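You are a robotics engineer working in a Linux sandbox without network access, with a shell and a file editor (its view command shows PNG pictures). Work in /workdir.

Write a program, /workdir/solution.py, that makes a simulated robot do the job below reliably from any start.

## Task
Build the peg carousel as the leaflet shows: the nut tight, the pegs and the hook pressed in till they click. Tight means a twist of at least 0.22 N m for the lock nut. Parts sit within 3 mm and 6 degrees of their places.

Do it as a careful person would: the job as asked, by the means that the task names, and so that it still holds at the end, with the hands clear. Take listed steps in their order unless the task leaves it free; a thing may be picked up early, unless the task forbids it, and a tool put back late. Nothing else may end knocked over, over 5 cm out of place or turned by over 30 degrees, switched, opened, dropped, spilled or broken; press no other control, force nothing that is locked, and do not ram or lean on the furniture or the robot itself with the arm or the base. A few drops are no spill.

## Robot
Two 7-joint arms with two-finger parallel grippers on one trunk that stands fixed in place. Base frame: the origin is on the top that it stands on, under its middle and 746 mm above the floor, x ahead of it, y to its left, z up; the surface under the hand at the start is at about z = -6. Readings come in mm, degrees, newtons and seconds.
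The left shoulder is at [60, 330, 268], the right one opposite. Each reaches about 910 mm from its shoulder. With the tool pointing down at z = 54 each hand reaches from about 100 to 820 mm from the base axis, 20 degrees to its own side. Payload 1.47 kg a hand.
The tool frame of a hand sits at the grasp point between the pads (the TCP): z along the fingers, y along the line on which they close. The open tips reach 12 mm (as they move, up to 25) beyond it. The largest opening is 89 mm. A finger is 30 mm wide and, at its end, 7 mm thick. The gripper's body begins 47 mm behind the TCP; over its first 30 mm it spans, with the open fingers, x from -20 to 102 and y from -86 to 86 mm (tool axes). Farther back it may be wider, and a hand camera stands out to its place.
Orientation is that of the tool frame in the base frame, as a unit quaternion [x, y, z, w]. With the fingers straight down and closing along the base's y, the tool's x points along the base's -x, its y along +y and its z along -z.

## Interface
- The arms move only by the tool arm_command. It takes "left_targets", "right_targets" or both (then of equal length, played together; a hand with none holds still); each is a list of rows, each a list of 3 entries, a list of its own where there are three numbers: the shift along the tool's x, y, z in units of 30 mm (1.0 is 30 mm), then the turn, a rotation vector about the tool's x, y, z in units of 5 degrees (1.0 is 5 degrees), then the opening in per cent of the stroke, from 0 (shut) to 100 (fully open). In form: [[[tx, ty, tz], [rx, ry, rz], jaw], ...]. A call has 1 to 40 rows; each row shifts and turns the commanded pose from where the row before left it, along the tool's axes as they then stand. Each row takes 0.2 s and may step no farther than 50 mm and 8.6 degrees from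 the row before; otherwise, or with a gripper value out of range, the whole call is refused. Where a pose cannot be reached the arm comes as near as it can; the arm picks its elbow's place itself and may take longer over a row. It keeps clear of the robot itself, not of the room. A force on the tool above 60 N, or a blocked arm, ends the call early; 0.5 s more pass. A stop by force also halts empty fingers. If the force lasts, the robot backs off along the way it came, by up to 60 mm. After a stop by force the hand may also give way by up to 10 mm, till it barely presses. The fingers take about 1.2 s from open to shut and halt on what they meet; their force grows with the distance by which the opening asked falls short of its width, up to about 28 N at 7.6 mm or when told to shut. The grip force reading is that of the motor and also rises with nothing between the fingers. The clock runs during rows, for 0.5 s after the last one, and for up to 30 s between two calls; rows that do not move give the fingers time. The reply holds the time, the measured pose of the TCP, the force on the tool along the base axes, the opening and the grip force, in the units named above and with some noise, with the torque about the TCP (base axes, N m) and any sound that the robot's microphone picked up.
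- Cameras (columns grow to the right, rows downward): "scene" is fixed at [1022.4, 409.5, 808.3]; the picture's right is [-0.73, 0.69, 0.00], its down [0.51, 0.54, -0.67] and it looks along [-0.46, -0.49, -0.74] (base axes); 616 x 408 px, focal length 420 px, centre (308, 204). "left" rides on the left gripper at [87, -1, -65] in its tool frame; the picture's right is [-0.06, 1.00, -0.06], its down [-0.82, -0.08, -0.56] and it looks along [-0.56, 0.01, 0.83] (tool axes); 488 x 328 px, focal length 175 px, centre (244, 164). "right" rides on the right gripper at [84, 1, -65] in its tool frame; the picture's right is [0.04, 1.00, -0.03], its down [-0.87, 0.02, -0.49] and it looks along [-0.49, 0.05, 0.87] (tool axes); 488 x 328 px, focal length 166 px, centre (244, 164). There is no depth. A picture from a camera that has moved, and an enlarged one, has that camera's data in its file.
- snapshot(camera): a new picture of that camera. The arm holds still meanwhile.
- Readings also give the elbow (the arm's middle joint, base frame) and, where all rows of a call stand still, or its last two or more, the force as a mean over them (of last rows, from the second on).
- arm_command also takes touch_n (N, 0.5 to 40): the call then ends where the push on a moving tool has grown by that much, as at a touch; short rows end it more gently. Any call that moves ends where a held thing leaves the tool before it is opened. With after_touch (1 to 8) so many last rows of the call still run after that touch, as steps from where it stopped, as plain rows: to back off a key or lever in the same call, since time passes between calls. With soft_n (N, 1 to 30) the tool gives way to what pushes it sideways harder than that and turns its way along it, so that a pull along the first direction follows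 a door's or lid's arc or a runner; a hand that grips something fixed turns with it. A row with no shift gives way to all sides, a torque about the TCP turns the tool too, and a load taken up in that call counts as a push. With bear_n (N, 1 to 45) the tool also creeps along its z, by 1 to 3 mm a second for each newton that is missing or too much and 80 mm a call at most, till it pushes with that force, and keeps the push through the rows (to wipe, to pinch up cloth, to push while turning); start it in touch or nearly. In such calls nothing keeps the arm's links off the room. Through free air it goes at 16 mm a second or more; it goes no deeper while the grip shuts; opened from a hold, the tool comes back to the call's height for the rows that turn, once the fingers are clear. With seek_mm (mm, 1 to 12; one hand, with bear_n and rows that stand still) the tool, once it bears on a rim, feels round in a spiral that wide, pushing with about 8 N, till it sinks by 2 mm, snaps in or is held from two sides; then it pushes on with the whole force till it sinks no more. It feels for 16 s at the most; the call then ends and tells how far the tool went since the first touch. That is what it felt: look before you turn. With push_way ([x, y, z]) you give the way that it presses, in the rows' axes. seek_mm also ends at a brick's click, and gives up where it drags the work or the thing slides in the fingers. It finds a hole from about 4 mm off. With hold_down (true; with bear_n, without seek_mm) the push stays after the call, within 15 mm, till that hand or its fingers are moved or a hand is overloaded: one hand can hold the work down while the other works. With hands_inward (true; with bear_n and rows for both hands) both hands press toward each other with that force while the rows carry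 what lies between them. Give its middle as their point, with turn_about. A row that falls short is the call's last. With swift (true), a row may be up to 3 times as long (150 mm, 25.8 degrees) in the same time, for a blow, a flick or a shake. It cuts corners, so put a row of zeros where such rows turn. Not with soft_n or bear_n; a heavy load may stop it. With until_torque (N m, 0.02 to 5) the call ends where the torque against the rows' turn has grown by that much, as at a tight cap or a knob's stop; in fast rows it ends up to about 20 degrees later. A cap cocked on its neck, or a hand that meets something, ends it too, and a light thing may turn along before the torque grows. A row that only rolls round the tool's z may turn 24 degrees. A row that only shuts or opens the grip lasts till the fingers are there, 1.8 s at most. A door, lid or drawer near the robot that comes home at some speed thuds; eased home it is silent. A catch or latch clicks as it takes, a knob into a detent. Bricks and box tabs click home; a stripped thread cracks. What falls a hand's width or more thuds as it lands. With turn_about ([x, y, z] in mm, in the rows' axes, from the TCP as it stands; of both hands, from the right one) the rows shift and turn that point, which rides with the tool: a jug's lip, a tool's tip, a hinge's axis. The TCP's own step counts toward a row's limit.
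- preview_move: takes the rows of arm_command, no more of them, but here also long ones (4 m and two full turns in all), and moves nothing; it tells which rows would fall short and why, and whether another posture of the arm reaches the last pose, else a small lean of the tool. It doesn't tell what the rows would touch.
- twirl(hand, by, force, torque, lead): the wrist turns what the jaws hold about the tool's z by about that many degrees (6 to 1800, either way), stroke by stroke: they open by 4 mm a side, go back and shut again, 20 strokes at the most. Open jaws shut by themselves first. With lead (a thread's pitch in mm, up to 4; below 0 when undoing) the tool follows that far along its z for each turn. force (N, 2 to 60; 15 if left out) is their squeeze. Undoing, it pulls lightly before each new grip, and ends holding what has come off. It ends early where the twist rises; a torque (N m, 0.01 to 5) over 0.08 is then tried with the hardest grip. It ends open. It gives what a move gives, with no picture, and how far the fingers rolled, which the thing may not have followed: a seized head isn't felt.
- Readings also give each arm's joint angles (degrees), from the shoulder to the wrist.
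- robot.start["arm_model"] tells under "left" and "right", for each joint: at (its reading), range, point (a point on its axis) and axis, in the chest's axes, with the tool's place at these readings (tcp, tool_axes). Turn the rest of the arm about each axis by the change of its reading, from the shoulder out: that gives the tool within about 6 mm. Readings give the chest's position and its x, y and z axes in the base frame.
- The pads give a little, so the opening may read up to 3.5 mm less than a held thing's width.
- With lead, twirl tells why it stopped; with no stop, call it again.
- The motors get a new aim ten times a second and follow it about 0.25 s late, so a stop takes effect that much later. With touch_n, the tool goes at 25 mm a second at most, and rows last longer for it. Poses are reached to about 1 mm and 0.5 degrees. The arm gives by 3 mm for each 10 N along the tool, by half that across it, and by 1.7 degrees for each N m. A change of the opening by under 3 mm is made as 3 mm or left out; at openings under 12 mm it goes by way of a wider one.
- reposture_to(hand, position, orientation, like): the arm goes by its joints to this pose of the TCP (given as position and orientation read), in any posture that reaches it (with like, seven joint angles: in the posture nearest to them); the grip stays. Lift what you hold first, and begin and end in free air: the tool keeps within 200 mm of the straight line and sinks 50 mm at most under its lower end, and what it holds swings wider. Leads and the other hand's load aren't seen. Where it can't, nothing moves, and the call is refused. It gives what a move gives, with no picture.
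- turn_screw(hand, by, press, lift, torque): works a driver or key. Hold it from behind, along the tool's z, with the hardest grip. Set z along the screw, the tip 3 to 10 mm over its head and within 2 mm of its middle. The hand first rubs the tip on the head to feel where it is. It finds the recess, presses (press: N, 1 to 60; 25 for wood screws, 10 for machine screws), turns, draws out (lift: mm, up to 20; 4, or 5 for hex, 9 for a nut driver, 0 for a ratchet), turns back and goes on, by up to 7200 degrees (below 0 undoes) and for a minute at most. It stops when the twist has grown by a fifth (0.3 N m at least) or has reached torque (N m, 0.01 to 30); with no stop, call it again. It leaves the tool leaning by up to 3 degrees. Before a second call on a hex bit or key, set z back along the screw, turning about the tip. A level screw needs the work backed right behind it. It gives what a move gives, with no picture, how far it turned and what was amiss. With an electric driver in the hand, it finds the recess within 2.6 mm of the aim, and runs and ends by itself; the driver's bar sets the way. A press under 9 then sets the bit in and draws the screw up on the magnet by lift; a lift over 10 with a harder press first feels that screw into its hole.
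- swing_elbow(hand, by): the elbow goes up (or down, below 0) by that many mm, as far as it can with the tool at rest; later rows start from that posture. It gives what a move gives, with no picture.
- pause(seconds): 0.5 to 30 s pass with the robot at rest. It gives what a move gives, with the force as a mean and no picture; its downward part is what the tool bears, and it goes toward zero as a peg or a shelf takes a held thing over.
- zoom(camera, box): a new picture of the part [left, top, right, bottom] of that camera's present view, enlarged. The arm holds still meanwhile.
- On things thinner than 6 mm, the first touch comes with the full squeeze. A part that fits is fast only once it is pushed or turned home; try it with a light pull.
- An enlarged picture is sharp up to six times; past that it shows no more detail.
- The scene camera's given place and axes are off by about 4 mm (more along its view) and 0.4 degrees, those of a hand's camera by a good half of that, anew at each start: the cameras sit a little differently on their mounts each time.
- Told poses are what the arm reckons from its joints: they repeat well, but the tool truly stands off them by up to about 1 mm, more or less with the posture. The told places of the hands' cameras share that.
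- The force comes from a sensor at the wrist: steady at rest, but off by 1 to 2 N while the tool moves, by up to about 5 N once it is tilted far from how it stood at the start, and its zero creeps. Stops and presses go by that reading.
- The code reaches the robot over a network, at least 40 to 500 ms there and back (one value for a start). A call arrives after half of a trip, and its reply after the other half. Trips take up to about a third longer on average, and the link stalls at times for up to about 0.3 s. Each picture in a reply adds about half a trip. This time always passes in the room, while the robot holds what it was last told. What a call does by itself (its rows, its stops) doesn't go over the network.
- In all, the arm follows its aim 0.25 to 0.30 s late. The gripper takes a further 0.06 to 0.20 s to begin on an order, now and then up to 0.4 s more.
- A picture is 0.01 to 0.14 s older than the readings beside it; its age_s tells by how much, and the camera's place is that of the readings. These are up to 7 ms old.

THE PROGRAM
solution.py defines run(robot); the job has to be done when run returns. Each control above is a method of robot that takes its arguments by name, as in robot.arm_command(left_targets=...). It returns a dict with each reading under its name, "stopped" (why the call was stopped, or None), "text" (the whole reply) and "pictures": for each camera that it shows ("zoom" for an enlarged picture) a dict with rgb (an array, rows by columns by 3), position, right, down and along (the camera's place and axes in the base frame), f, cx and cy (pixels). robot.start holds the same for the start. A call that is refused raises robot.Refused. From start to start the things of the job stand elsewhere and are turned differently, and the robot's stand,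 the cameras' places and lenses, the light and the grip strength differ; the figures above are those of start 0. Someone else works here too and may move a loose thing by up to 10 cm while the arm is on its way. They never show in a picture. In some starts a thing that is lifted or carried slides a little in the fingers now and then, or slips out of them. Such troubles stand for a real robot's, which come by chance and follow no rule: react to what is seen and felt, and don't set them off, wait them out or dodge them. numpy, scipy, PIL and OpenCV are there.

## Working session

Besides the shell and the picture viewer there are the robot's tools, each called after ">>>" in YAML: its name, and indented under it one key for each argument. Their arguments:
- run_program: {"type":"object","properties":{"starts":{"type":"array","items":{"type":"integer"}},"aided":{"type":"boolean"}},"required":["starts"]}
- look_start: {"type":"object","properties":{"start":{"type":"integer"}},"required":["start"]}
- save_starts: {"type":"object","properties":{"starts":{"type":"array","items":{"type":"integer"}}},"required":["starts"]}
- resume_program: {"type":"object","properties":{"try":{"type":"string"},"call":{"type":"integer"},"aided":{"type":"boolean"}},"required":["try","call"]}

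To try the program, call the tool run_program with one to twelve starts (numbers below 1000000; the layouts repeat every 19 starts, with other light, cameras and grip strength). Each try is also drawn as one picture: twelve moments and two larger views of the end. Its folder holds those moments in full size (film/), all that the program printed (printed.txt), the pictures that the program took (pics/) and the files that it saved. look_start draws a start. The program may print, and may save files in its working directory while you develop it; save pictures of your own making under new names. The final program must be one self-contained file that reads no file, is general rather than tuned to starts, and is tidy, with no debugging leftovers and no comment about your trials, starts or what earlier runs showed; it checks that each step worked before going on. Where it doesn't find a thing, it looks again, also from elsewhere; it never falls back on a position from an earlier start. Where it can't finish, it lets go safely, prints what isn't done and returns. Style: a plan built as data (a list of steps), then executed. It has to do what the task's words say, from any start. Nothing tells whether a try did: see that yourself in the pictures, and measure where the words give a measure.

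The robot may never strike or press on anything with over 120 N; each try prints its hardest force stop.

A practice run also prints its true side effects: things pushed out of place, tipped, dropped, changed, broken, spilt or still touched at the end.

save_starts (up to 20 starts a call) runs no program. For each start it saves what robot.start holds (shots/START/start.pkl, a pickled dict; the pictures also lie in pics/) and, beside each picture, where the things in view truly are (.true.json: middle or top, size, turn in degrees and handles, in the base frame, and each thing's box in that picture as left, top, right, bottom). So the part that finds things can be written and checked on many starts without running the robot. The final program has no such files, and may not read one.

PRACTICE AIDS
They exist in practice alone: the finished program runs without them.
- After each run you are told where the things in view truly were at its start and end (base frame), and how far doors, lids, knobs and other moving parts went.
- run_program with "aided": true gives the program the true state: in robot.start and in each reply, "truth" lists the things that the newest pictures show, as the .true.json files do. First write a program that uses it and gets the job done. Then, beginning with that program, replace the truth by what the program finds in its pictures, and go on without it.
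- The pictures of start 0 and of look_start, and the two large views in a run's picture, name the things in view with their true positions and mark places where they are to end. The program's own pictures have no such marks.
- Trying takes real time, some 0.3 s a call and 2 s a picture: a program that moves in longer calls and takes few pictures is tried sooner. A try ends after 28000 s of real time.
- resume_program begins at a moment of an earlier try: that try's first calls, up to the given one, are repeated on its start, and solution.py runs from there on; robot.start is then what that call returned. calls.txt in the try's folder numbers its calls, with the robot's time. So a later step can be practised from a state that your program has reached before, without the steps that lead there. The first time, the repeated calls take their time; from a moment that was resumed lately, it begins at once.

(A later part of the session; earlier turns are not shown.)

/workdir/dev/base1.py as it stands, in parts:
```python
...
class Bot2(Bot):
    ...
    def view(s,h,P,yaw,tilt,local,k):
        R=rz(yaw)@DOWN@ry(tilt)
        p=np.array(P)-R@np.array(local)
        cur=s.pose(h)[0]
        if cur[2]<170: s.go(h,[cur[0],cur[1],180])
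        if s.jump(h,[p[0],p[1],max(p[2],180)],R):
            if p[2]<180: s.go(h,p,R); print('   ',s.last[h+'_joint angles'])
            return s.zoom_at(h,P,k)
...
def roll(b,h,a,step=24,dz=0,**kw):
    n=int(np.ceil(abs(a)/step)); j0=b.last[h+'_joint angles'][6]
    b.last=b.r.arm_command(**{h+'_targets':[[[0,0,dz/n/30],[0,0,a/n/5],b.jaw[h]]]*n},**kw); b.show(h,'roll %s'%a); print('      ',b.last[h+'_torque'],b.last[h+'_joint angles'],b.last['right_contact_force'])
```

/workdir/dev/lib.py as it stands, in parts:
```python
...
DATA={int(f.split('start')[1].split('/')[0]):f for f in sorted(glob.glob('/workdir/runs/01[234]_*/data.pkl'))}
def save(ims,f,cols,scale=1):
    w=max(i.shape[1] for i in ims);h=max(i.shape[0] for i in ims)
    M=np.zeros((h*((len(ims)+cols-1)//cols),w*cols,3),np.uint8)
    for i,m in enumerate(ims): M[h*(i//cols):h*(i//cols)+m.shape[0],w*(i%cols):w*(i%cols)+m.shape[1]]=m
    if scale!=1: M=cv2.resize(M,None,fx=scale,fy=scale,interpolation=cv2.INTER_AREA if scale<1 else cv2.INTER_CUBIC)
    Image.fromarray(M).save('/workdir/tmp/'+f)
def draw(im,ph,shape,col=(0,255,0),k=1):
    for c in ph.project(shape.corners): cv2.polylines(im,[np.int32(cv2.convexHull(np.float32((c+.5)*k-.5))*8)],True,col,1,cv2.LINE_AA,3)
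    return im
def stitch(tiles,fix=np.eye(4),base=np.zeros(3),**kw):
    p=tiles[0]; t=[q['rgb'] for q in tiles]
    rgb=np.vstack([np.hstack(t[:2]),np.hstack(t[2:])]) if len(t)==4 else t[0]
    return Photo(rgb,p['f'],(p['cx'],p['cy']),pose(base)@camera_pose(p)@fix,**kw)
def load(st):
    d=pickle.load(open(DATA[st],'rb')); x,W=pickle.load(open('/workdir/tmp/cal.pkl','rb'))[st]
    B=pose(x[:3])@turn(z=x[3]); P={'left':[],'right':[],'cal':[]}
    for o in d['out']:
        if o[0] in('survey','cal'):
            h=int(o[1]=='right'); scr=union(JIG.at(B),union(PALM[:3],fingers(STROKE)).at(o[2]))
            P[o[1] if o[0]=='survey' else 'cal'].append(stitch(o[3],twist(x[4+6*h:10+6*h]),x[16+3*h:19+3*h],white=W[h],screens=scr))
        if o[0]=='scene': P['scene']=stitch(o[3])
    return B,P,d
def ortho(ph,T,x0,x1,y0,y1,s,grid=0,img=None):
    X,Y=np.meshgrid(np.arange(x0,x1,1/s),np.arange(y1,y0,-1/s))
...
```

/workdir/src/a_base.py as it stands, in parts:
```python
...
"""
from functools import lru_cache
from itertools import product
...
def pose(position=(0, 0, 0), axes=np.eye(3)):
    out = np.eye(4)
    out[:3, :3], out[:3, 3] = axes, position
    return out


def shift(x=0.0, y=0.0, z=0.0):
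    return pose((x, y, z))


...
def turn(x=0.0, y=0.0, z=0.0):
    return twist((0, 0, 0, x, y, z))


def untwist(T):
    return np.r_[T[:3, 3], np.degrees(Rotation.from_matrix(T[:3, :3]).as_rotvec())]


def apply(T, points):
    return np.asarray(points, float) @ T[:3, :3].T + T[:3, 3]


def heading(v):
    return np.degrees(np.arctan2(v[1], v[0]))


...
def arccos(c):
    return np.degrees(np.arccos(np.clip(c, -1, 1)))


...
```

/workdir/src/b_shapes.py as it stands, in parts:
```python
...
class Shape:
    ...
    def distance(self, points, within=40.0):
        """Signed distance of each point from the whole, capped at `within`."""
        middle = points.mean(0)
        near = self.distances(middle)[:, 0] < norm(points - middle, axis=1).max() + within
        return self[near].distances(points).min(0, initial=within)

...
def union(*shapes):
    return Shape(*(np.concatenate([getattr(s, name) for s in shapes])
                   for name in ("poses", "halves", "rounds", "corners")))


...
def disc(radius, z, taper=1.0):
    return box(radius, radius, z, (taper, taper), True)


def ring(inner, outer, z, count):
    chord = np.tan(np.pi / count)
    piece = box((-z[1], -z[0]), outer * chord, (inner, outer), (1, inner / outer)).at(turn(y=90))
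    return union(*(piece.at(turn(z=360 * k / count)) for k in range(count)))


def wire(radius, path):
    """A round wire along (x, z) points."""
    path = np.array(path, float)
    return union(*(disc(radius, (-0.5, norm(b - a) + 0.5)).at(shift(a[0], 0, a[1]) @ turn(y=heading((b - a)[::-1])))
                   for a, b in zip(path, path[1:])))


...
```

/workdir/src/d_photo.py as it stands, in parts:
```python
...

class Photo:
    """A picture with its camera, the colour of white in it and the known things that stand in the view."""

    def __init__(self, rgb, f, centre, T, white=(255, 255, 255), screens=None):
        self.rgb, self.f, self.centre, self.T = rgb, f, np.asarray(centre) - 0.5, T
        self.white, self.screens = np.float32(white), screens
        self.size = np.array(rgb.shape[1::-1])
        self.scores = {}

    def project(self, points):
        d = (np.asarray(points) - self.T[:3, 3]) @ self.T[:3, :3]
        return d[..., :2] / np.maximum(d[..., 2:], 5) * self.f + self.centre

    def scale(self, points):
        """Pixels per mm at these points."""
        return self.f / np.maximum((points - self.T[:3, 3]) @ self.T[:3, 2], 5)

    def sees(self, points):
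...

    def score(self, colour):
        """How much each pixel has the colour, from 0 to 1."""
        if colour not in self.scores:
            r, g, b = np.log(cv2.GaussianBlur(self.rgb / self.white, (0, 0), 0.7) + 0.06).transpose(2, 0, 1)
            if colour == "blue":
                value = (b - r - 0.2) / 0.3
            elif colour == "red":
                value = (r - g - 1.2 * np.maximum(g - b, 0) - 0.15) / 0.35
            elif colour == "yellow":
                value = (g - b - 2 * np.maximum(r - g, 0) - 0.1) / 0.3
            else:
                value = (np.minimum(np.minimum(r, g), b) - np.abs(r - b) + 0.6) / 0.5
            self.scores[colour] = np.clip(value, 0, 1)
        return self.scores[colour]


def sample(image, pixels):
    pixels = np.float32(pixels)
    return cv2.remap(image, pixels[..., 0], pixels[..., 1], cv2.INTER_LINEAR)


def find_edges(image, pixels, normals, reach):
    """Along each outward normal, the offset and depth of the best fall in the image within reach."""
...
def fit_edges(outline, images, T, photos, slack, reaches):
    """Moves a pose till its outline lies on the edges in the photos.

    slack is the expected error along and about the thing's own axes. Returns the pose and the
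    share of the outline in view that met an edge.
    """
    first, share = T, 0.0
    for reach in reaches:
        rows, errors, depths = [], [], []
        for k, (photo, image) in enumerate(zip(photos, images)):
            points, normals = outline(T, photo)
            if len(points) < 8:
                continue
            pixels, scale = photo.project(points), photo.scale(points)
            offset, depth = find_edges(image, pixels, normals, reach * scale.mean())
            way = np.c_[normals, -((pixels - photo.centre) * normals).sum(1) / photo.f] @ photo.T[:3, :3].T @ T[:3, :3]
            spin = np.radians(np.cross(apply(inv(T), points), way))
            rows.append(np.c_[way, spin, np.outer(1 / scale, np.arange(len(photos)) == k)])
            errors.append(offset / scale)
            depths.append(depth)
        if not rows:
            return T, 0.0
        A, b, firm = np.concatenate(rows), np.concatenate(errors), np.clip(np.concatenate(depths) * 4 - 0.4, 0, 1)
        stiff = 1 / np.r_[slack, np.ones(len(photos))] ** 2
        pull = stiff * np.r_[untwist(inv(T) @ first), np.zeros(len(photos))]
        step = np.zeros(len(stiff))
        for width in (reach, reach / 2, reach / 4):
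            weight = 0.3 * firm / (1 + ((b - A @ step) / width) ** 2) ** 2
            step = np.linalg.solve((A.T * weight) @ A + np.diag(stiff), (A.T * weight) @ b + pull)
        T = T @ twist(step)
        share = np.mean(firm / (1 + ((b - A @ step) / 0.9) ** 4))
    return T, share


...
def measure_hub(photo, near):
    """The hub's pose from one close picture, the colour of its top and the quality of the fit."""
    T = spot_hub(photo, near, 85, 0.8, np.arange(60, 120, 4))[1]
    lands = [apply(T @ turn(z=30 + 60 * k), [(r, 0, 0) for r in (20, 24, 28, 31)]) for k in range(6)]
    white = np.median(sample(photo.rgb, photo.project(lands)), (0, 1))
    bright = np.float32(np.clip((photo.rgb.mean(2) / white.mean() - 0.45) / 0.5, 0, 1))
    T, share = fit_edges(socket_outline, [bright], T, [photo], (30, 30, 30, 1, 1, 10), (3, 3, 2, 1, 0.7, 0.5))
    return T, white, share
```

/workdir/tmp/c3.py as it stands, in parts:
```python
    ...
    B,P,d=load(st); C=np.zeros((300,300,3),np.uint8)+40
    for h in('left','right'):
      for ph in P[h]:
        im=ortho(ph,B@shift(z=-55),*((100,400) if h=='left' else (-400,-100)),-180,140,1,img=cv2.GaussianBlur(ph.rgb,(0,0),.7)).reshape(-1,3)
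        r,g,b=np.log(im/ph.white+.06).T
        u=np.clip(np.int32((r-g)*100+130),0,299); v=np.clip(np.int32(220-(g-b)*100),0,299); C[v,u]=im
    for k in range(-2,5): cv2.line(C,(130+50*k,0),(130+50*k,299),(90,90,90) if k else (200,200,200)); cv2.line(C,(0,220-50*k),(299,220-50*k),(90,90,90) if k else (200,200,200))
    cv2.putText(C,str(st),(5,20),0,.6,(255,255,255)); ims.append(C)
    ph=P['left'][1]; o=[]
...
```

View /workdir/tmp/a.png

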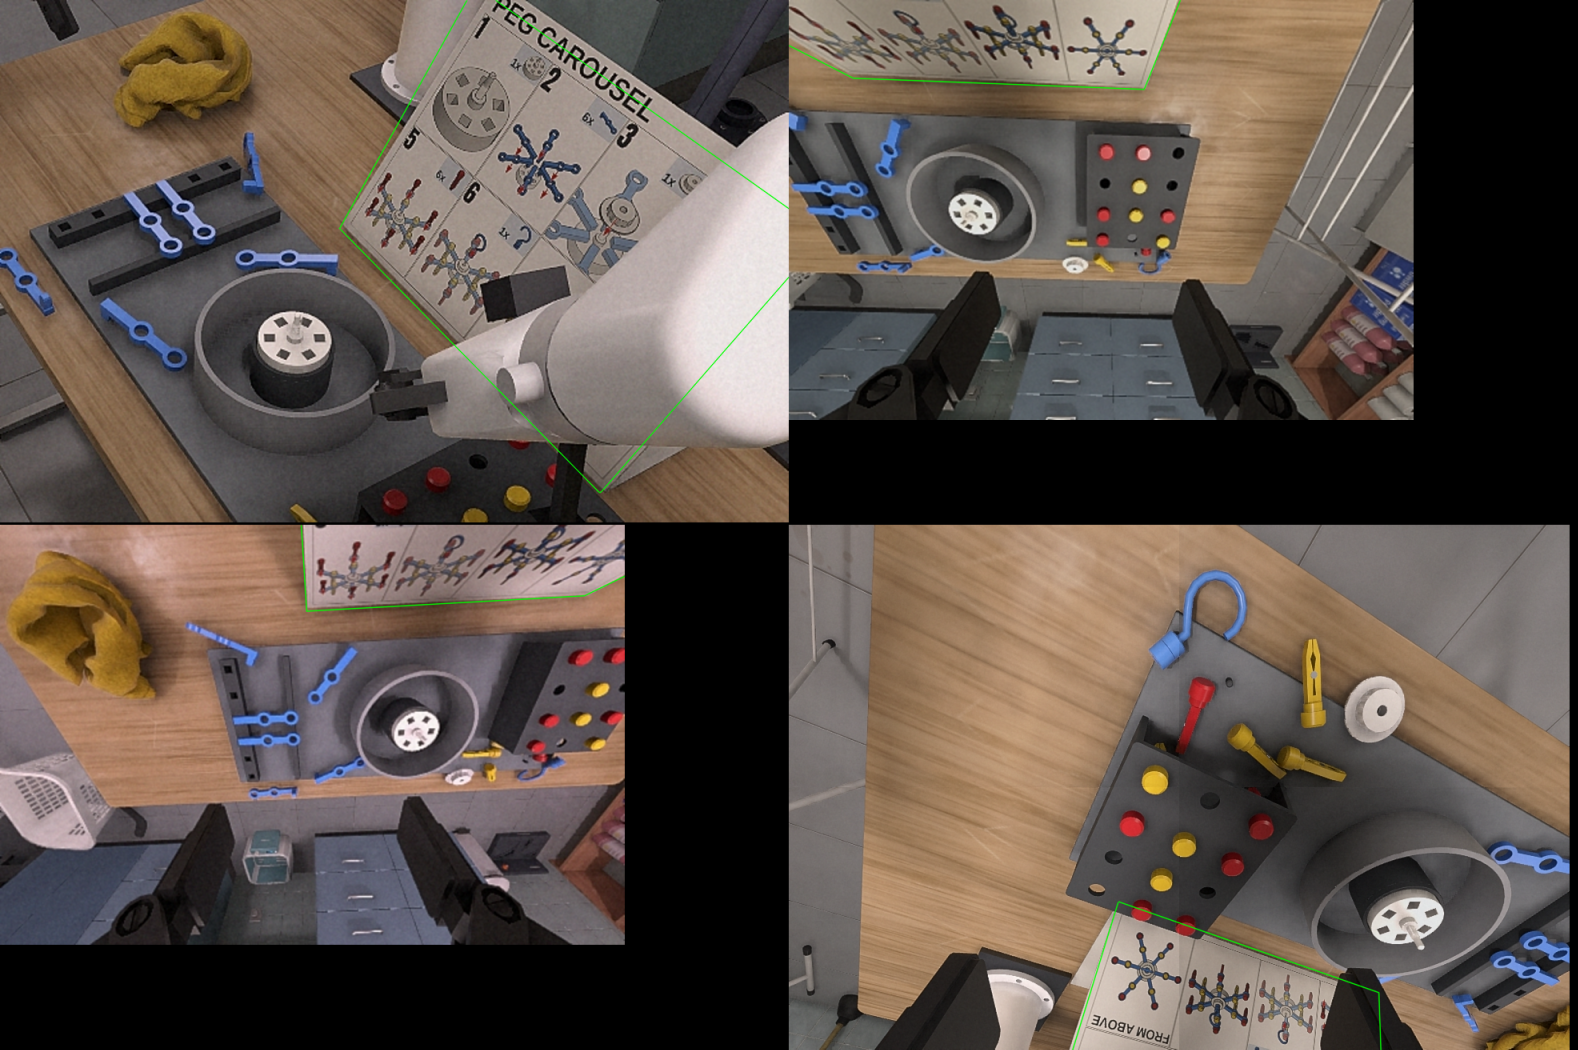

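```bash
cd /workdir && python3 - <<'EOF'
s=open('src/d_photo.py').read()
a=s.index('class Photo:'); b=s.index('    def project')
s=s[:a]+'''class Photo:
    """A picture with its camera, its palette and the known things that may stand in the view."""

    def __init__(self, rgb, f, centre, T, white=(255, 255, 255), wood=0.0, screens=None):
        self.rgb, self.f, self.centre, self.T = rgb, f, np.asarray(centre) - 0.5, T
        self.white, self.wood, self.screens = np.float32(white), wood, screens
        self.size = np.array(rgb.shape[1::-1])
        self.scores = {}

'''+s[b:]
a=s.index('    def score'); b=s.index('def sample')
s=s[:a]+'''    def paint(self, image, shape, value, grow=0):
        """Fills the shape's silhouette in an image of the picture's size."""
        for corners in np.int32(np.clip(self.project(shape.corners), -2e4, 2e4) * 8):
            hull = cv2.convexHull(corners)
            cv2.fillConvexPoly(image, hull, value, shift=3)
            if grow:
                cv2.polylines(image, [hull], True, value, 2 * grow, shift=3)
        return image

    def tones(self, rgb):
        """Brightness, red over green and green over blue, as logarithms relative to white."""
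        r, g, b = np.moveaxis(np.log(rgb / self.white + 0.05), -1, 0)
        return g, r - g, g - b

    def score(self, colour):
        """How much each pixel has the colour, from 0 to 1."""
        if colour not in self.scores:
            light, red, yellow = self.tones(cv2.GaussianBlur(np.float32(self.rgb), (0, 0), 0.7))
            if colour == "blue":
                value = (-red - yellow - 0.17) / 0.4
            elif colour == "red":
                value = (red - 0.8 * np.maximum(yellow, 0) - 0.15) / 0.4
            elif colour == "yellow":
                value = (yellow - np.abs(red) - max(0.08, 1.25 * self.wood)) / 0.35
            else:
                value = (light - 1.5 * np.abs(red + yellow) + 0.8) / 0.8
            self.scores[colour] = np.float32(np.clip(value, 0, 1))
        return self.scores[colour]


'''+s[b:]
s=s.replace('''Returns the pose and the
    share of the outline in view that met an edge.
    """
    first, share = T, 0.0''','''Returns the pose and, for
    each point of the outline in view, how well it met an edge.
    """
    first = T''').replace("return T, 0.0\n","return T, np.zeros(1)\n").replace('''        share = np.mean(firm / (1 + ((b - A @ step) / 0.9) ** 4))
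    return T, share
''','''    return T, firm / (1 + ((b - A @ step) / 1.1) ** 4)


def silhouette(shape, pitch, T, photo):
    """Points in view on the outline of a shape at a pose, and their outward normals in the picture."""
    shape = shape.at(T)
    hulls = [corners[cv2.convexHull(np.float32(pixels), returnPoints=False)[:, 0]]
             for corners, pixels in zip(shape.corners, photo.project(shape.corners))]
    starts, ends = np.concatenate(hulls), np.concatenate([np.roll(hull, -1, 0) for hull in hulls])
    run = np.r_[0, np.cumsum(norm(ends - starts, axis=1))]
    part, edge = np.modf(np.interp(np.arange(pitch / 2, run[-1], pitch), run, np.arange(len(run))))
    starts, ends = starts[edge.astype(int)], ends[edge.astype(int)]
    points, along = starts + part[:, None] * (ends - starts), photo.project(ends) - photo.project(starts)
    normals = np.c_[along[:, 1], -along[:, 0]] / (norm(along, axis=1)[:, None] + 1e-9)
    filled = photo.paint(np.zeros(photo.rgb.shape[:2], np.uint8), shape, 255)
    keep = sample(filled, [photo.project(points) + 2.5 * normals])[0] < 60
    keep[keep] = photo.sees(points[keep])
    return points[keep], normals[keep]
''')
s=s.replace('''    T, share = fit_edges(socket_outline, [bright], T, [photo], (30, 30, 30, 1, 1, 10), (3, 3, 2, 1, 0.7, 0.5))
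    return T, white, share''','''    T, met = fit_edges(socket_outline, [bright], T, [photo], (30, 30, 30, 1, 1, 10), (3, 3, 2, 1, 0.7, 0.5))
    return T, white, met.mean()''')
open('src/d_photo.py','w').write(s)
s=open('src/a_base.py').read().replace('from functools import lru_cache','from functools import lru_cache, partial'); open('src/a_base.py','w').write(s)
s=open('dev/lib.py').read()
s=s.replace("    return B,P,d\n","""    for h in('left','right'):
        ph=stitch([d['start']['pictures'][h]],white=P[h][0].white)
        pts=apply(B,[(x,y,TABLE_TOP) for x in range(-380,381,10) for y in (-175,-155)]); pts=pts[ph.sees(pts)]
        l,r,y=ph.tones(sample(ph.rgb,[ph.project(pts)])); w=np.percentile(y-np.abs(r),70)
        for q in P[h]: q.wood=w
    return B,P,d
""")
open('dev/lib.py','w').write(s)
EOF
cat > tmp/c5.py <<'EOF'
import sys; sys.path.insert(0,'/workdir/dev')
from lib import *
ims=[]
LEAF=box(210,(0,3),(0,297)).at(turn(x=-32))
for st in sorted(DATA):
    B,P,d=load(st); phs=P['left']+P['right']; t=time.time()
    for h in('left','right'):
        phs.append(stitch([d['start']['pictures'][h]],white=P[h][0].white,screens=JIG.at(B)))
    inside=apply(turn(x=-32),[(x,0,10) for x in np.linspace(-200,200,12)]+[(x,0,z) for x in(-200,200) for z in (30,60,90,120)])
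    outside=apply(turn(x=-32),[(x,-10,-6) for x in np.linspace(-200,200,12)]+[(x,0,z) for x in(-225,225) for z in (10,20,30,40)])
    Ts=np.array([B@shift(x,y,-72)@turn(z=a) for x in range(-160,161,10) for y in range(140,241,6) for a in range(-16,17,2)])
    sc=0
    for pts,w in((inside,1),(outside,-1)):
        X=pts@Ts[:,:3,:3].transpose(0,2,1)+Ts[:,None,:3,3]
        for ph in phs: sc=sc+w*sample(ph.score('white'),ph.project(X)).mean(1)
    T0=Ts[sc.argmax()]
    T,met=fit_edges(partial(silhouette,LEAF,8),[p.score('white') for p in phs],T0,phs,(20,20,.5,5,.1,5),(15,15,10,10,6,3))
    print(st,round(P['left'][0].wood,2),round(P['right'][0].wood,2),untwist(inv(B)@T0),sc.max().round(2),untwist(inv(B)@T),met.mean().round(2),round(time.time()-t,1))
    if st in(3,9,13,14):
        sc=stitch([d['start']['pictures']['scene']]); ims.append(draw(sc.rgb.copy(),sc,LEAF.at(T)))
save(ims,'a.png',2)
EOF
python3 tmp/c5.py
```

```text
0 0.11 0.03 [ 40. 176. -72.   0.   0.   6.] 4.52 [ 39.2  181.65 -70.65   2.38   0.07   5.49] 0.65 0.2
1 -0.0 -0.1 [-60. 200. -72.   0.   0. -10.] 4.17 [-64.31 197.77 -71.51   2.58  -0.25 -10.41] 0.71 0.2
2 0.04 0.08 [ 70. 182. -72.   0.   0.  -4.] 3.93 [ 67.92 183.15 -71.51   4.92  -0.18  -4.46] 0.64 0.2
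3 0.29 0.16 [ 20. 200. -72.   0.   0.   6.] 3.07 [ 26.24 201.29 -71.39   3.91   0.17   6.22] 0.64 0.2
4 0.24 0.15 [-50. 194. -72.   0.   0.   6.] 3.08 [-50.09 190.49 -71.5    3.57   0.21   5.06] 0.71 0.2
5 -0.02 0.09 [ 80. 188. -72.   0.   0.  -0.] 2.23 [ 78.82 185.46 -71.57   3.41   0.01  -0.37] 0.54 0.3
6 -0.15 -0.02 [ 40. 170. -72.   0.   0.   2.] 4.13 [ 39.62 164.89 -71.58   3.24   0.01   0.93] 0.65 0.3
7 0.28 0.18 [ 90. 182. -72.   0.   0.   0.] 2.82 [ 91.86 180.34 -71.63   2.48  -0.01  -2.36] 0.66 0.2
9 0.12 -0.03 [ 40. 188. -72.   0.   0.   0.] 3.5 [ 44.93 185.55 -71.76   3.87  -0.04  -0.46] 0.76 0.2
11 0.14 0.3 [ 20. 182. -72.   0.   0.   0.] 4.44 [ 20.74 179.74 -71.77   3.82  -0.11  -0.57] 0.63 0.3
12 0.17 0.09 [ 50. 194. -72.   0.   0.   2.] 3.1 [ 55.9  196.35 -71.1    3.52  -0.     3.71] 0.67 0.3
13 0.37 0.25 [-30. 200. -72.   0.   0.  -8.] 3.23 [-28.99 197.42 -71.68   4.33  -0.32  -8.06] 0.61 0.2
14 -0.15 -0.13 [-70. 188. -72.   0.   0.  -2.] 3.46 [-69.7  190.71 -71.16   3.47  -0.1   -2.11] 0.67 0.2
18 0.26 0.12 [ 30. 194. -72.   0.   0.  -2.] 2.61 [ 32.74 195.22 -71.     2.27  -0.05  -2.43] 0.67 0.2
```

View /workdir/tmp/a.png

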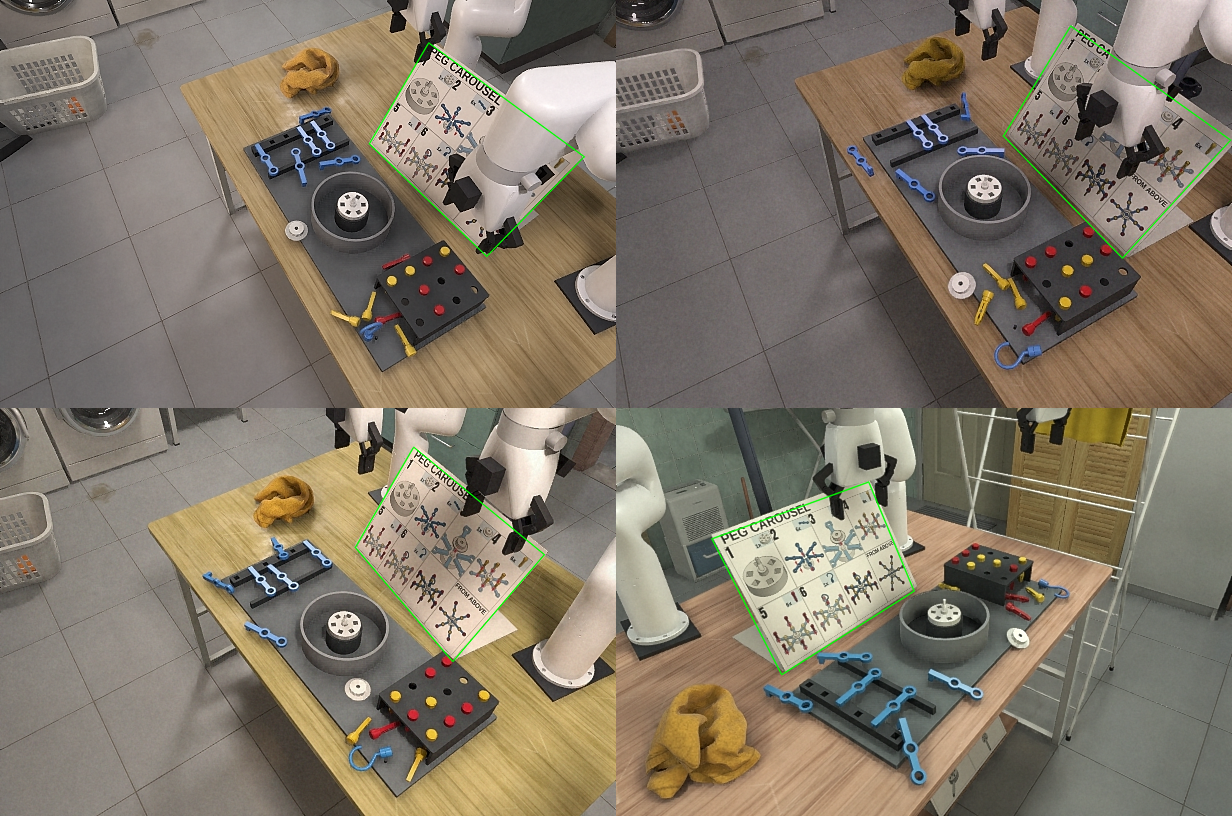

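```bash
cd /workdir && cat > tmp/c6.py <<'EOF'
import sys; sys.path.insert(0,'/workdir/dev')
from lib import *
import json
for st in (3,5,9):
    B,P,d=load(st)
    for i,h in enumerate(('left','right')):
        o=[]
        for ph in [stitch([d['start']['pictures'][h]],white=P[h][0].white,screens=JIG.at(B))]+P['cal'][5*i:5*i+5]+P[h]:
            pts=apply(B,[(x,y,-60) for x in range(-300,300,10) for y in range(-125,126,10)]); pts=pts[ph.sees(pts)]
            o.append('%.2f,%.2f,%.2f'%tuple(np.median(ph.tones(sample(ph.rgb,[ph.project(pts)])[0]),1)) if len(pts) else '-')
        print(st,h,' | '.join(o))
for run in ('008_start0','010_start0','011_start0'):
  o=[]
  for f in sorted(glob.glob(f'runs/{run}/pics/*.png')):
    j=json.load(open(f[:-3]+'json')); im=np.float32(Image.open(f).convert('RGB'))[::3,::3].reshape(-1,3); r,g,b=np.log(im/255+.05).T; m=(abs(r-g)<.2)&(abs(g-b)<.2)&(g>-1.6)&(g<-.5)
    if j['position'][2]>700: o.append('%s %.2f,%.2f'%(f.split('/')[-1][:5],np.median((r-g)[m]),np.median((g-b)[m])))
  print(run,' | '.join(o))
EOF
python3 tmp/c6.py
```

```text
3 left -0.92,-0.09,-0.00 | -0.98,-0.03,-0.04 | -1.20,-0.03,-0.03 | -1.18,-0.03,-0.05 | -1.16,-0.03,-0.04 | -1.33,-0.02,-0.03 | -0.82,-0.02,-0.03 | -0.92,-0.02,-0.03 | -1.04,-0.02,-0.03
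3 right -0.77,-0.02,-0.01 | -0.96,0.01,0.03 | -1.16,0.01,0.03 | -1.28,-0.01,-0.01 | -1.16,-0.02,0.00 | -1.13,-0.02,-0.01 | -0.73,-0.02,0.00 | -0.75,-0.01,0.00 | -0.81,-0.01,0.01
5 left -0.86,0.06,-0.13 | -0.88,-0.05,-0.08 | -0.99,-0.05,-0.09 | -0.98,-0.05,-0.07 | -0.94,-0.05,-0.07 | -1.20,-0.04,-0.07 | -0.65,-0.05,-0.07 | -0.71,-0.05,-0.07 | -0.93,-0.05,-0.08
5 right -0.69,-0.01,-0.04 | -1.18,-0.04,-0.04 | -1.24,-0.03,-0.05 | -1.53,-0.04,-0.05 | -1.06,-0.05,-0.05 | -1.09,-0.04,-0.05 | -0.61,-0.06,-0.07 | -0.74,-0.05,-0.06 | -0.74,-0.05,-0.06
9 left -0.66,-0.06,-0.03 | -0.81,-0.05,-0.06 | -0.65,-0.06,-0.06 | -1.09,-0.05,-0.07 | -1.14,-0.05,-0.06 | -1.31,-0.05,-0.06 | -0.54,-0.05,-0.05 | -0.60,-0.05,-0.06 | -0.82,-0.05,-0.05
9 right -0.73,-0.01,-0.13 | -0.90,-0.02,-0.02 | -1.01,-0.02,-0.02 | -1.39,-0.03,-0.04 | -1.18,-0.02,-0.05 | -1.32,-0.03,-0.05 | -0.65,-0.04,-0.05 | -0.68,-0.04,-0.05 | -0.61,-0.04,-0.05
008_start0 000_s 0.10,0.02 | 061_z 0.07,-0.02 | 064_z 0.07,-0.01 | 067_z 0.08,-0.01 | 070_z 0.07,-0.02 | 073_z 0.07,-0.02 | 076_z 0.07,-0.02
010_start0 070_z 0.09,0.00
011_start0 140_z 0.07,-0.02 | 150_z 0.07,-0.02 | 165_z 0.07,-0.02 | 179_z 0.07,-0.02 | 190_z 0.07,-0.01 | 204_z 0.07,-0.02
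```

```bash
cd /workdir && cat > src/c_parts.py <<'EOF'


# ---------------------------------------------------------------- the parts

EYES = (48.0, 93.0)


class Kind:
    """What is known of a kind of part, in its own frame (z up when it is built in).

    anchor is a point well inside it; stances are the ways it may lie, apart from its heading.
    """

    def __init__(self, name, colour, count, shape, anchor, stances):
        self.name, self.colour, self.count, self.shape = name, colour, count, shape
        self.anchor, self.stances = np.array(anchor, float), stances
        self.skin = shape.skin(5)
        self.middle = self.skin.mean(0)
        self.outline = partial(silhouette, shape, 1.7)


class Part:
    def __init__(self, kind, T, photos=()):
        self.kind, self.T, self.photos, self.misses = kind, T, list(photos), 0

    @property
    def shape(self):
        return self.kind.shape.at(self.T)

    @property
    def middle(self):
        return apply(self.T, self.kind.middle)


ARM = Kind("arm", "blue", 6,
           union(box((-6, 38), 6, (0, 8)), box((58, 83), 6, (0, 8)), box(5, 5, (-15, 0)),
                 *(ring(7.9, 12.4, (0, 8), 12).at(shift(x)) for x in EYES)),
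           (66, 0, 4), [turn(y=pitch) @ turn(x=roll) for roll in (0, 90, 180, 270) for pitch in (-14, 0, 14)])
NUT = Kind("lock nut", "white", 1, union(disc(26.5, (0, 3.5)), disc(17.7, (0, 13))),
           (0, 0, 5), [turn(), turn(x=180), turn(x=138)])
YELLOW, RED = (Kind(colour + " peg", colour, 6,
                    union(disc(10, (0, 10)), disc(10, (12, 10), 0.8), disc(7.4, (-8, 0)), box(6, 4, (-42, -8)),
                          box(6, 4, (-54, -42), (0.5, 1))),
                    (0, 0, -12), [turn(y=lean) @ turn(z=roll) for lean in (76, 94) for roll in (10, 80)])
               for colour in ("yellow", "red"))
HOOK = Kind("hook", "blue", 1,
            union(disc(9, (0, 22.5)), wire(3, [(0, 22), (0, 29)] + [(20.5 * np.cos(a), 57 + 20.5 * np.sin(a))
                                                                   for a in np.radians(np.linspace(212, -12, 11))])),
            (0, 0, 12), [turn()] + [turn(x=lean) @ turn(z=face) for lean in (84, 98) for face in (0, 180)])
RACK_HOLES = [shift(x, y) for x in (200, 248, 296) for y in (-34, 12, 58, 104)]
EOF
cat > src/e_find.py <<'EOF'


# ---------------------------------------------------------------- finding things

LEAFLET_LEAN = turn(x=-28)
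LEAFLET = union(box(214, (-5, 12), (0, 300)).at(LEAFLET_LEAN), box(200, (60, 150), (0, 100)))


def locate(kind, T, photos, slack=(8, 8, 8, 20, 20, 20), reaches=(7, 5, 4, 3, 2, 1.5)):
    """A part's pose refined in the photos, and how well each point of its outline was met."""
    return fit_edges(kind.outline, [photo.score(kind.colour) for photo in photos], T, photos, slack, reaches)


def find_leaflet(board, photos):
    """The leaflet's stand: a white sheet that rises from the table behind the board."""
    across = np.linspace(-200, 200, 12)
    inside = [(x, 0, 10) for x in across] + [(x, 0, z) for x in (-200, 200) for z in (30, 60, 90, 120)]
    outside = [(x, -10, -6) for x in across] + [(x, 0, z) for x in (-225, 225) for z in (10, 20, 30, 40)]
    places = np.array([board @ shift(x, y, TABLE_TOP) for x in range(-160, 161, 8) for y in range(136, 250, 4)])
    places = np.concatenate([places @ turn(z=yaw) for yaw in range(-16, 17, 2)])
    score = 0
    for probes, sign in ((inside, 1), (outside, -1)):
        points = apply(LEAFLET_LEAN, probes) @ places[:, :3, :3].transpose(0, 2, 1) + places[:, None, :3, 3]
        score += sign * sum(sample(photo.score("white"), photo.project(points)).mean(1) for photo in photos)
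    return LEAFLET.at(places[score.argmax()])


@lru_cache(None)
def templates(kind, pitch):
    """For each stance and heading: the turn, and voxel offsets from the anchor inside and beside the part."""
    random = np.random.default_rng(0)
    cloud = random.uniform(kind.skin.min(0) - 14, kind.skin.max(0) + 14, (8000, 3))
    inside = cloud[kind.shape.distance(cloud) < -1.2][:40]
    out = []
    for stance in kind.stances:
        around, skin = apply(stance, cloud), apply(stance, kind.skin)
        gap = norm(around[:1500, None, :2] - skin[:, :2], axis=2).min(1)
        beside = cloud[:1500][np.argsort(np.abs(gap - 10) + 0.2 * np.abs(around[:1500, 2] - skin[:, 2].mean()))[:20]]
        for yaw in range(0, 360, 10):
            T = turn(z=yaw) @ stance
            out.append((T, np.round(apply(T, np.r_[inside, beside] - kind.anchor) / pitch).astype(int)))
    return tuple(np.array(column) for column in zip(*out))


def racked_pegs(board, photos, known):
    """The pegs that hang in the rack and are not yet known."""
    found = []
    for hole, kind in product(RACK_HOLES, (YELLOW, RED)):
        head = apply(board @ hole, kind.skin[kind.skin[:, 2] > 4])
        views = [photo for photo in photos if photo.sees(head).all()]
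        if not views or any(norm((part.T - board @ hole)[:3, 3]) < 12 for part in known + found):
            continue
        if np.median([sample(photo.score(kind.colour), [photo.project(head)]).mean() for photo in views]) > 0.3:
            images = [photo.score(kind.colour) for photo in views]
            T, met = fit_edges(partial(silhouette, kind.shape[:2], 1.5), images, board @ hole, views,
                               (1.5, 1.5, 0.5, 0.1, 0.1, 0.1), (3, 2, 1.5))
            if met.mean() > 0.5:
                found.append(Part(kind, T, views))
    return found


def search(kinds, board, span, photos, known, solids):
    """Finds parts of one colour between two x of the board, until none is missing or nothing more fits."""
    pitch, pad = 3.0, 24
    low = np.array([span[0], -215, TABLE_TOP + 1])
    counts = ((np.array([span[1], 260, 40]) - low) / pitch).astype(int)
    voxels = np.float32(apply(board, np.indices(counts).reshape(3, -1).T * pitch + low))
    pixels = [np.float32(photo.project(voxels)).reshape(counts[0], -1, 2) for photo in photos]
    images = [cv2.GaussianBlur(photo.score(kinds[0].colour), (0, 0), 1.5) for photo in photos]
    for photo, image in zip(photos, images):
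        for shape in [part.shape for part in known if part.kind in kinds] + [disc(37, (-10, 0)).at(board)]:
            photo.paint(image, shape, 0, 2)
    found, failures, open_voxels = [], 0, np.ones(len(voxels), bool)
    while failures < 5:
        wanted = [kind for kind in kinds if sum(part.kind is kind for part in known + found) < kind.count]
        if not wanted:
            break
        votes = (sum(sample(image, where) for image, where in zip(images, pixels)) / len(photos)).reshape(counts)
        relief = (votes - cv2.blur(votes, (31, 31))).ravel()
        seeds = np.flatnonzero((relief > 0.1) & open_voxels)[::2]
        seeds = seeds[np.argsort(-relief[seeds])[:1200]]
        if len(seeds) == 0:
            break
        buried = solids.distance(voxels[seeds]) < 1
        open_voxels[seeds[buried]] = False
        padded = np.pad(votes, pad)
        strides = np.array(padded.strides) // padded.itemsize
        flat = (np.array(np.unravel_index(seeds, counts)).T + pad) @ strides
        guesses = []
        for kind in wanted:
            turns, offsets = templates(kind, pitch)
            weights = np.float32(np.r_[np.full(40, 1 / 40), np.full(20, -1 / 20)])
            scores = np.array([padded.ravel()[flat[:, None] + offset @ strides] @ weights for offset in offsets]) - buried
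            guesses.append((scores.max(), kind, turns, scores))
        top, _, _, scores = max(guesses, key=lambda guess: guess[0])
        spot = voxels[seeds[scores.max(0).argmax()]]
        fits = []
        for _, kind, turns, scores in guesses:
            scores = scores * (norm(voxels[seeds] - spot, axis=1) < 50)
            for k in np.argsort(-scores.max(1))[:1 if kind is NUT else 8]:
                if scores[k].max() > max(0.7 * top, 0.1):
                    T = pose(voxels[seeds[scores[k].argmax()]], board[:3, :3]) @ turns[k] @ pose(-kind.anchor)
                    fits.append((kind, *locate(kind, T, photos)))
        fits = [fit for fit in fits if solids.distance(apply(fit[1], fit[0].skin)).min() > -4]
        kind, T, met = max(fits, key=lambda fit: (fit[2] - 0.5).sum(), default=(None, None, np.zeros(1)))
        if VERBOSE: print('    try', kind and kind.name, round(top, 2), apply(inv(board), spot).round(), len(fits), met.mean().round(2), len(met))
        if met.mean() > 0.6 and len(met) > 50:
            found.append(Part(kind, T, photos))
            found[-1].met = met
            for photo, image in zip(photos, images):
                photo.paint(image, found[-1].shape, 0, 2)
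        else:
            failures += 1
            open_voxels &= norm(voxels - spot, axis=1) > 25
    return found
VERBOSE=False
EOF
python3 - <<'EOF'
s=open('/workdir/dev/lib.py').read()
a=s.index("    for h in('left','right'):\n        ph=stitch"); b=s.index("    return B,P,d")
s=s[:a]+'''    for h in('left','right'):
        def seen(pts):
            pts=apply(B,pts); return np.concatenate([sample(ph.rgb,[ph.project(pts)])[0][ph.sees(pts)] for ph in P[h]])
        m=np.median(seen([(x,y,MAT_TOP) for x in range(-300,301,10) for y in range(-120,121,20)]),0)
        for q in P[h]: q.white=np.float32(q.white[1]*m/m[1]*[1.045,1,0.95])
        l,r,y=q.tones(seen([(x,y,TABLE_TOP) for x in range(-380,381,10) for y in (-175,-155)])); w=np.percentile(y-np.abs(r),70)
        for q in P[h]: q.wood=w
'''+s[b:]
open('/workdir/dev/lib.py','w').write(s)
EOF
cat > tmp/c7.py <<'EOF'
import sys; sys.path.insert(0,'/workdir/dev')
import lib
from lib import *
sts=[int(a) for a in sys.argv[1:]] or sorted(DATA); lib.VERBOSE=len(sts)<3
ims=[]; OUT={}
for st in sts:
    B,P,d=load(st); t=time.time(); leaf=find_leaflet(B,P['left']+P['right']); solids=union(GROUND.at(B),JIG.at(B),leaf)
    parts=racked_pegs(B,P['left'],[]); nr=len(parts)
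    for h,span,kk in(('right',(-460,60),[(ARM,)]),('left',(40,400),[(HOOK,),(YELLOW,),(RED,),(NUT,)]),('right',(-460,60),[(NUT,)])):
        for kinds in kk: parts+=search(kinds,B,span,P[h],parts,solids)
    tr={tuple(t['centre']):t for t in d['truth']}; err=[]
    for c,t_ in tr.items():
        isarm='arm' in t_['name']; cand=[(norm(apply(p.T,(50,0,-3.5) if isarm else (0,0,-21))-c),arccos(p.T[2,2])-t_['tilt']) for p in parts if (p.kind is ARM)==isarm]
        e=min(cand); 
        if e[0]>2 or abs(e[1])>4: err.append((t_['name'][-3:],apply(inv(B),c).round().tolist(),t_['tilt'],np.round(e,1).tolist()))
    print(st,[sum(p.kind is k for p in parts) for k in(ARM,NUT,YELLOW,RED,HOOK)],nr,'%.1fs'%(time.time()-t),' '.join('%s%.2f'%(p.kind.name[0],p.met.mean()) for p in parts[nr:]),err)
    OUT[st]=(B,leaf.poses[1]@inv(LEAFLET.poses[1]),[(p.kind.name,p.T) for p in parts])
    if len(sts)<3:
        for ph in P['left']+P['right']:
            im=ph.rgb.copy()
            for p in parts:
                for u in ph.project(p.kind.outline(p.T,ph)[0]): im[int(round(u[1])),int(round(u[0]))]=(0,255,0)
            ims.append(im[40:540,170:820])
if ims: save(ims,'a.png',3)
else: pickle.dump(OUT,open('tmp/found.pkl','wb'))
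EOF
python3 tmp/c7.py
```

```text
Traceback (most recent call last):
  File "/workdir/tmp/c7.py", line 2, in <module>
    import lib
  File "/workdir/dev/lib.py", line 2, in <module>
    for _f in sorted(glob.glob('/workdir/src/*.py')): exec(compile(open(_f).read(),_f,'exec'))
                                                      ~~~~^^^^^^^^^^^^^^^^^^^^^^^^^^^^^^^^^^^^
  File "/workdir/src/c_parts.py", line 35, in <module>
    ARM = Kind("arm", "blue", 6,
  File "/workdir/src/c_parts.py", line 19, in __init__
    self.outline = partial(silhouette, shape, 1.7)
                           ^^^^^^^^^^
NameError: name 'silhouette' is not defined
```

```bash
cd /workdir && mv src/d_photo.py src/c_photo.py && mv src/c_parts.py src/d_parts.py && export OMP_NUM_THREADS=1 OPENBLAS_NUM_THREADS=1 && python3 tmp/c7.py
```

```text
0 [6, 0, 6, 6, 1] 10 3.7s a0.82 a0.80 a0.80 a0.72 a0.85 a0.83 h0.82 y0.93 y0.85 [('arm', [-247.0, -104.0, -45.0], 0, [16.5, 179.5]), ('arm', [-247.0, 22.0, -45.0], 0, [15.9, 179.3]), ('arm', [-360.0, -21.0, -60.0], 180, [1.2, -5.8])]
1 [6, 0, 5, 6, 1] 6 4.3s a0.80 a0.77 a0.80 a0.72 a0.76 a0.70 h0.84 y0.93 y0.84 r0.89 r0.90 r0.94 [('arm', [-247.0, -21.0, -45.0], 0, [15.6, 178.6]), ('arm', [-246.0, 20.0, -45.0], 0, [15.4, 179.1]), ('arm', [-247.0, 104.0, -45.0], 0, [13.7, 175.5]), ('peg', [230.0, -70.0, -52.0], 85, [41.9, -1.2]), ('peg', [289.0, -87.0, -52.0], 85, [2.2, 1.8])]
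2 [6, 1, 6, 5, 1] 8 4.0s a0.74 a0.79 a0.77 a0.76 a0.77 a0.76 h0.91 y0.80 r0.88 r0.90 l0.90 [('arm', [-246.0, -64.0, -46.0], 0, [16.3, 177.8]), ('arm', [-246.0, -22.0, -46.0], 0, [16.2, 179.5]), ('arm', [-246.0, 62.0, -46.0], 0, [16.9, 179.3]), ('arm', [-247.0, 104.0, -46.0], 0, [15.1, 175.9]), ('peg', [317.0, 134.0, -53.0], 83, [81.9, -83.0])]
3 [6, 0, 6, 6, 1] 7 3.4s a0.82 a0.83 a0.83 a0.83 a0.80 a0.88 h0.90 y0.88 y0.86 y0.79 r0.80 r0.88 [('arm', [-247.0, -105.0, -45.0], 0, [15.7, 179.0]), ('arm', [-247.0, 21.0, -45.0], 0, [16.0, 175.9]), ('arm', [-246.0, 63.0, -45.0], 0, [15.5, 178.2]), ('peg', [207.0, -84.0, -52.0], 85, [2.6, -0.5]), ('peg', [250.0, -62.0, -52.0], 85, [2.3, -0.0]), ('peg', [152.0, 24.0, -52.0], 85, [4.7, 1.3])]
4 [6, 1, 6, 6, 1] 8 2.9s a0.82 a0.75 a0.78 a0.76 a0.62 a0.72 h0.82 y0.84 y0.83 r0.90 r0.78 l0.82 [('arm', [-246.0, -63.0, -45.0], 0, [15.7, 178.0]), ('arm', [-247.0, -21.0, -45.0], 0, [15.7, 179.5]), ('arm', [-246.0, 105.0, -45.0], 0, [15.7, 176.8])]
5 [6, 1, 5, 6, 1] 9 3.4s a0.84 a0.78 a0.82 a0.82 a0.80 a0.83 h0.91 r0.87 r0.89 l0.80 [('arm', [-247.0, -105.0, -45.0], 0, [14.8, 177.6]), ('arm', [-247.0, -63.0, -45.0], 0, [14.8, 178.2]), ('arm', [-284.0, 158.0, -60.0], 180, [1.3, -5.3]), ('peg', [294.0, -69.0, -52.0], 85, [46.8, -85.0])]
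6 [6, 0, 6, 5, 1] 9 4.0s a0.81 a0.78 a0.83 a0.78 a0.70 a0.72 h0.84 y0.88 r0.91 [('arm', [-247.0, -62.0, -45.0], 0, [14.4, 178.6]), ('arm', [-358.0, 122.0, -60.0], 180, [0.9, -4.1]), ('peg', [158.0, -23.0, -52.0], 85, [3.5, 5.1]), ('peg', [250.0, -31.0, -52.0], 85, [52.9, -85.0])]
7 [6, 0, 6, 6, 1] 10 3.2s a0.71 a0.78 a0.74 a0.72 a0.65 a0.82 h0.87 r0.87 r0.92 [('arm', [-202.0, -130.0, -60.0], 17, [1.1, -6.5]), ('arm', [-360.0, -104.0, -56.0], 147, [2.0, -2.2]), ('arm', [-246.0, -21.0, -46.0], 0, [16.0, 179.1]), ('arm', [-246.0, 21.0, -46.0], 0, [16.0, 179.6])]
9 [6, 1, 6, 6, 1] 8 2.9s a0.79 a0.71 a0.79 a0.79 a0.82 a0.72 h0.91 y0.96 y0.84 y0.85 r0.92 l0.97 [('arm', [-264.0, -171.0, -61.0], 180, [2.8, -0.9]), ('arm', [-247.0, -22.0, -46.0], 0, [16.3, 179.3]), ('arm', [-246.0, 20.0, -46.0], 0, [16.3, 177.7]), ('peg', [214.0, -70.0, -53.0], 85, [2.4, 1.2])]Traceback (most recent call last):
  File "/workdir/tmp/c7.py", line 10, in <module>
    for kinds in kk: parts+=search(kinds,B,span,P[h],parts,solids)
                            ~~~~~~^^^^^^^^^^^^^^^^^^^^^^^^^^^^^^^^
  File "/workdir/src/e_find.py", line 93, in search
    scores = np.array([padded.ravel()[flat[:, None] + offset @ strides] @ weights for offset in offsets]) - buried
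                       ~~~~~~~~~~~~~~^^^^^^^^^^^^^^^^^^^^^^^^^^^^^^^^^^
IndexError: index 3891355 is out of bounds for axis 0 with size 3869710
```

```bash
cd /workdir && export OMP_NUM_THREADS=1 OPENBLAS_NUM_THREADS=1 && sed -i 's/pitch, pad = 3.0, 24/pitch, pad = 3.0, 32/' src/e_find.py && cat >> dev/lib.py <<'EOF'
def closeup(ph,kind,T,size=110,px=380,score=False):
    c=apply(T,kind.middle); k=px/size/ph.scale(c); u=ph.project(c); M=np.array([[k,0,px/2-k*u[0]],[0,k,px/2-k*u[1]]])
    im=cv2.warpAffine(np.uint8(np.dstack([ph.score(kind.colour)*255]*3)) if score else ph.rgb,M,(px,px),flags=cv2.INTER_CUBIC)
    pts,n=kind.outline(T,ph)
    if len(pts):
        off,dep=find_edges(ph.score(kind.colour),ph.project(pts),n,1.5*ph.scale(c))
        for p,o,e in zip(ph.project(pts)*k+M[:,2],off/ph.scale(c),dep): cv2.circle(im,np.int32(p*8),6,(0,255,0) if e>.25 and abs(o)<1.2 else (255,0,255),-1,cv2.LINE_AA,3)
    return im
EOF
cat > tmp/c8.py <<'EOF'
import sys; sys.path.insert(0,'/workdir/dev')
import lib
from lib import *
lib.VERBOSE=True
B,P,d=load(3); solids=union(GROUND.at(B),JIG.at(B),find_leaflet(B,P['left']+P['right']))
search((NUT,),B,(-460,60),P['right'],[],solids)
T,met=locate(ARM,B@shift(-296,21,-42),P['right']); print(untwist(inv(B)@T),met.mean())
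ims=[closeup(P['right'][0],ARM,T,120,480),closeup(P['right'][0],ARM,T,120,480,True),closeup(P['right'][2],ARM,T,120,480)]
T,met=locate(NUT,B@shift(-40,-130,-60),P['right']); print(untwist(inv(B)@T),met.mean())
ims+=[closeup(P['right'][1],NUT,T,120,480),closeup(P['right'][1],NUT,T,120,480,True),closeup(P['left'][1],NUT,T,120,480,True)]
save(ims,'a.png',3)
EOF
python3 tmp/c8.py
```

```text
    try None 0.71 [-166.  202.  -68.] 0 0.0 1
    try None 0.69 [-169.  184.  -47.] 0 0.0 1
    try None 0.59 [-88. 193. -47.] 0 0.0 1
    try None 0.64 [-55. 214. -68.] 0 0.0 1
    try None 0.56 [-58. 196. -50.] 0 0.0 1
[-296.65   21.24  -41.3    -4.12   -0.32   -0.04] 0.8613624340223349
[ -32.7  -131.11  -59.46    0.96    2.39    1.73] 0.9706505056489638
```

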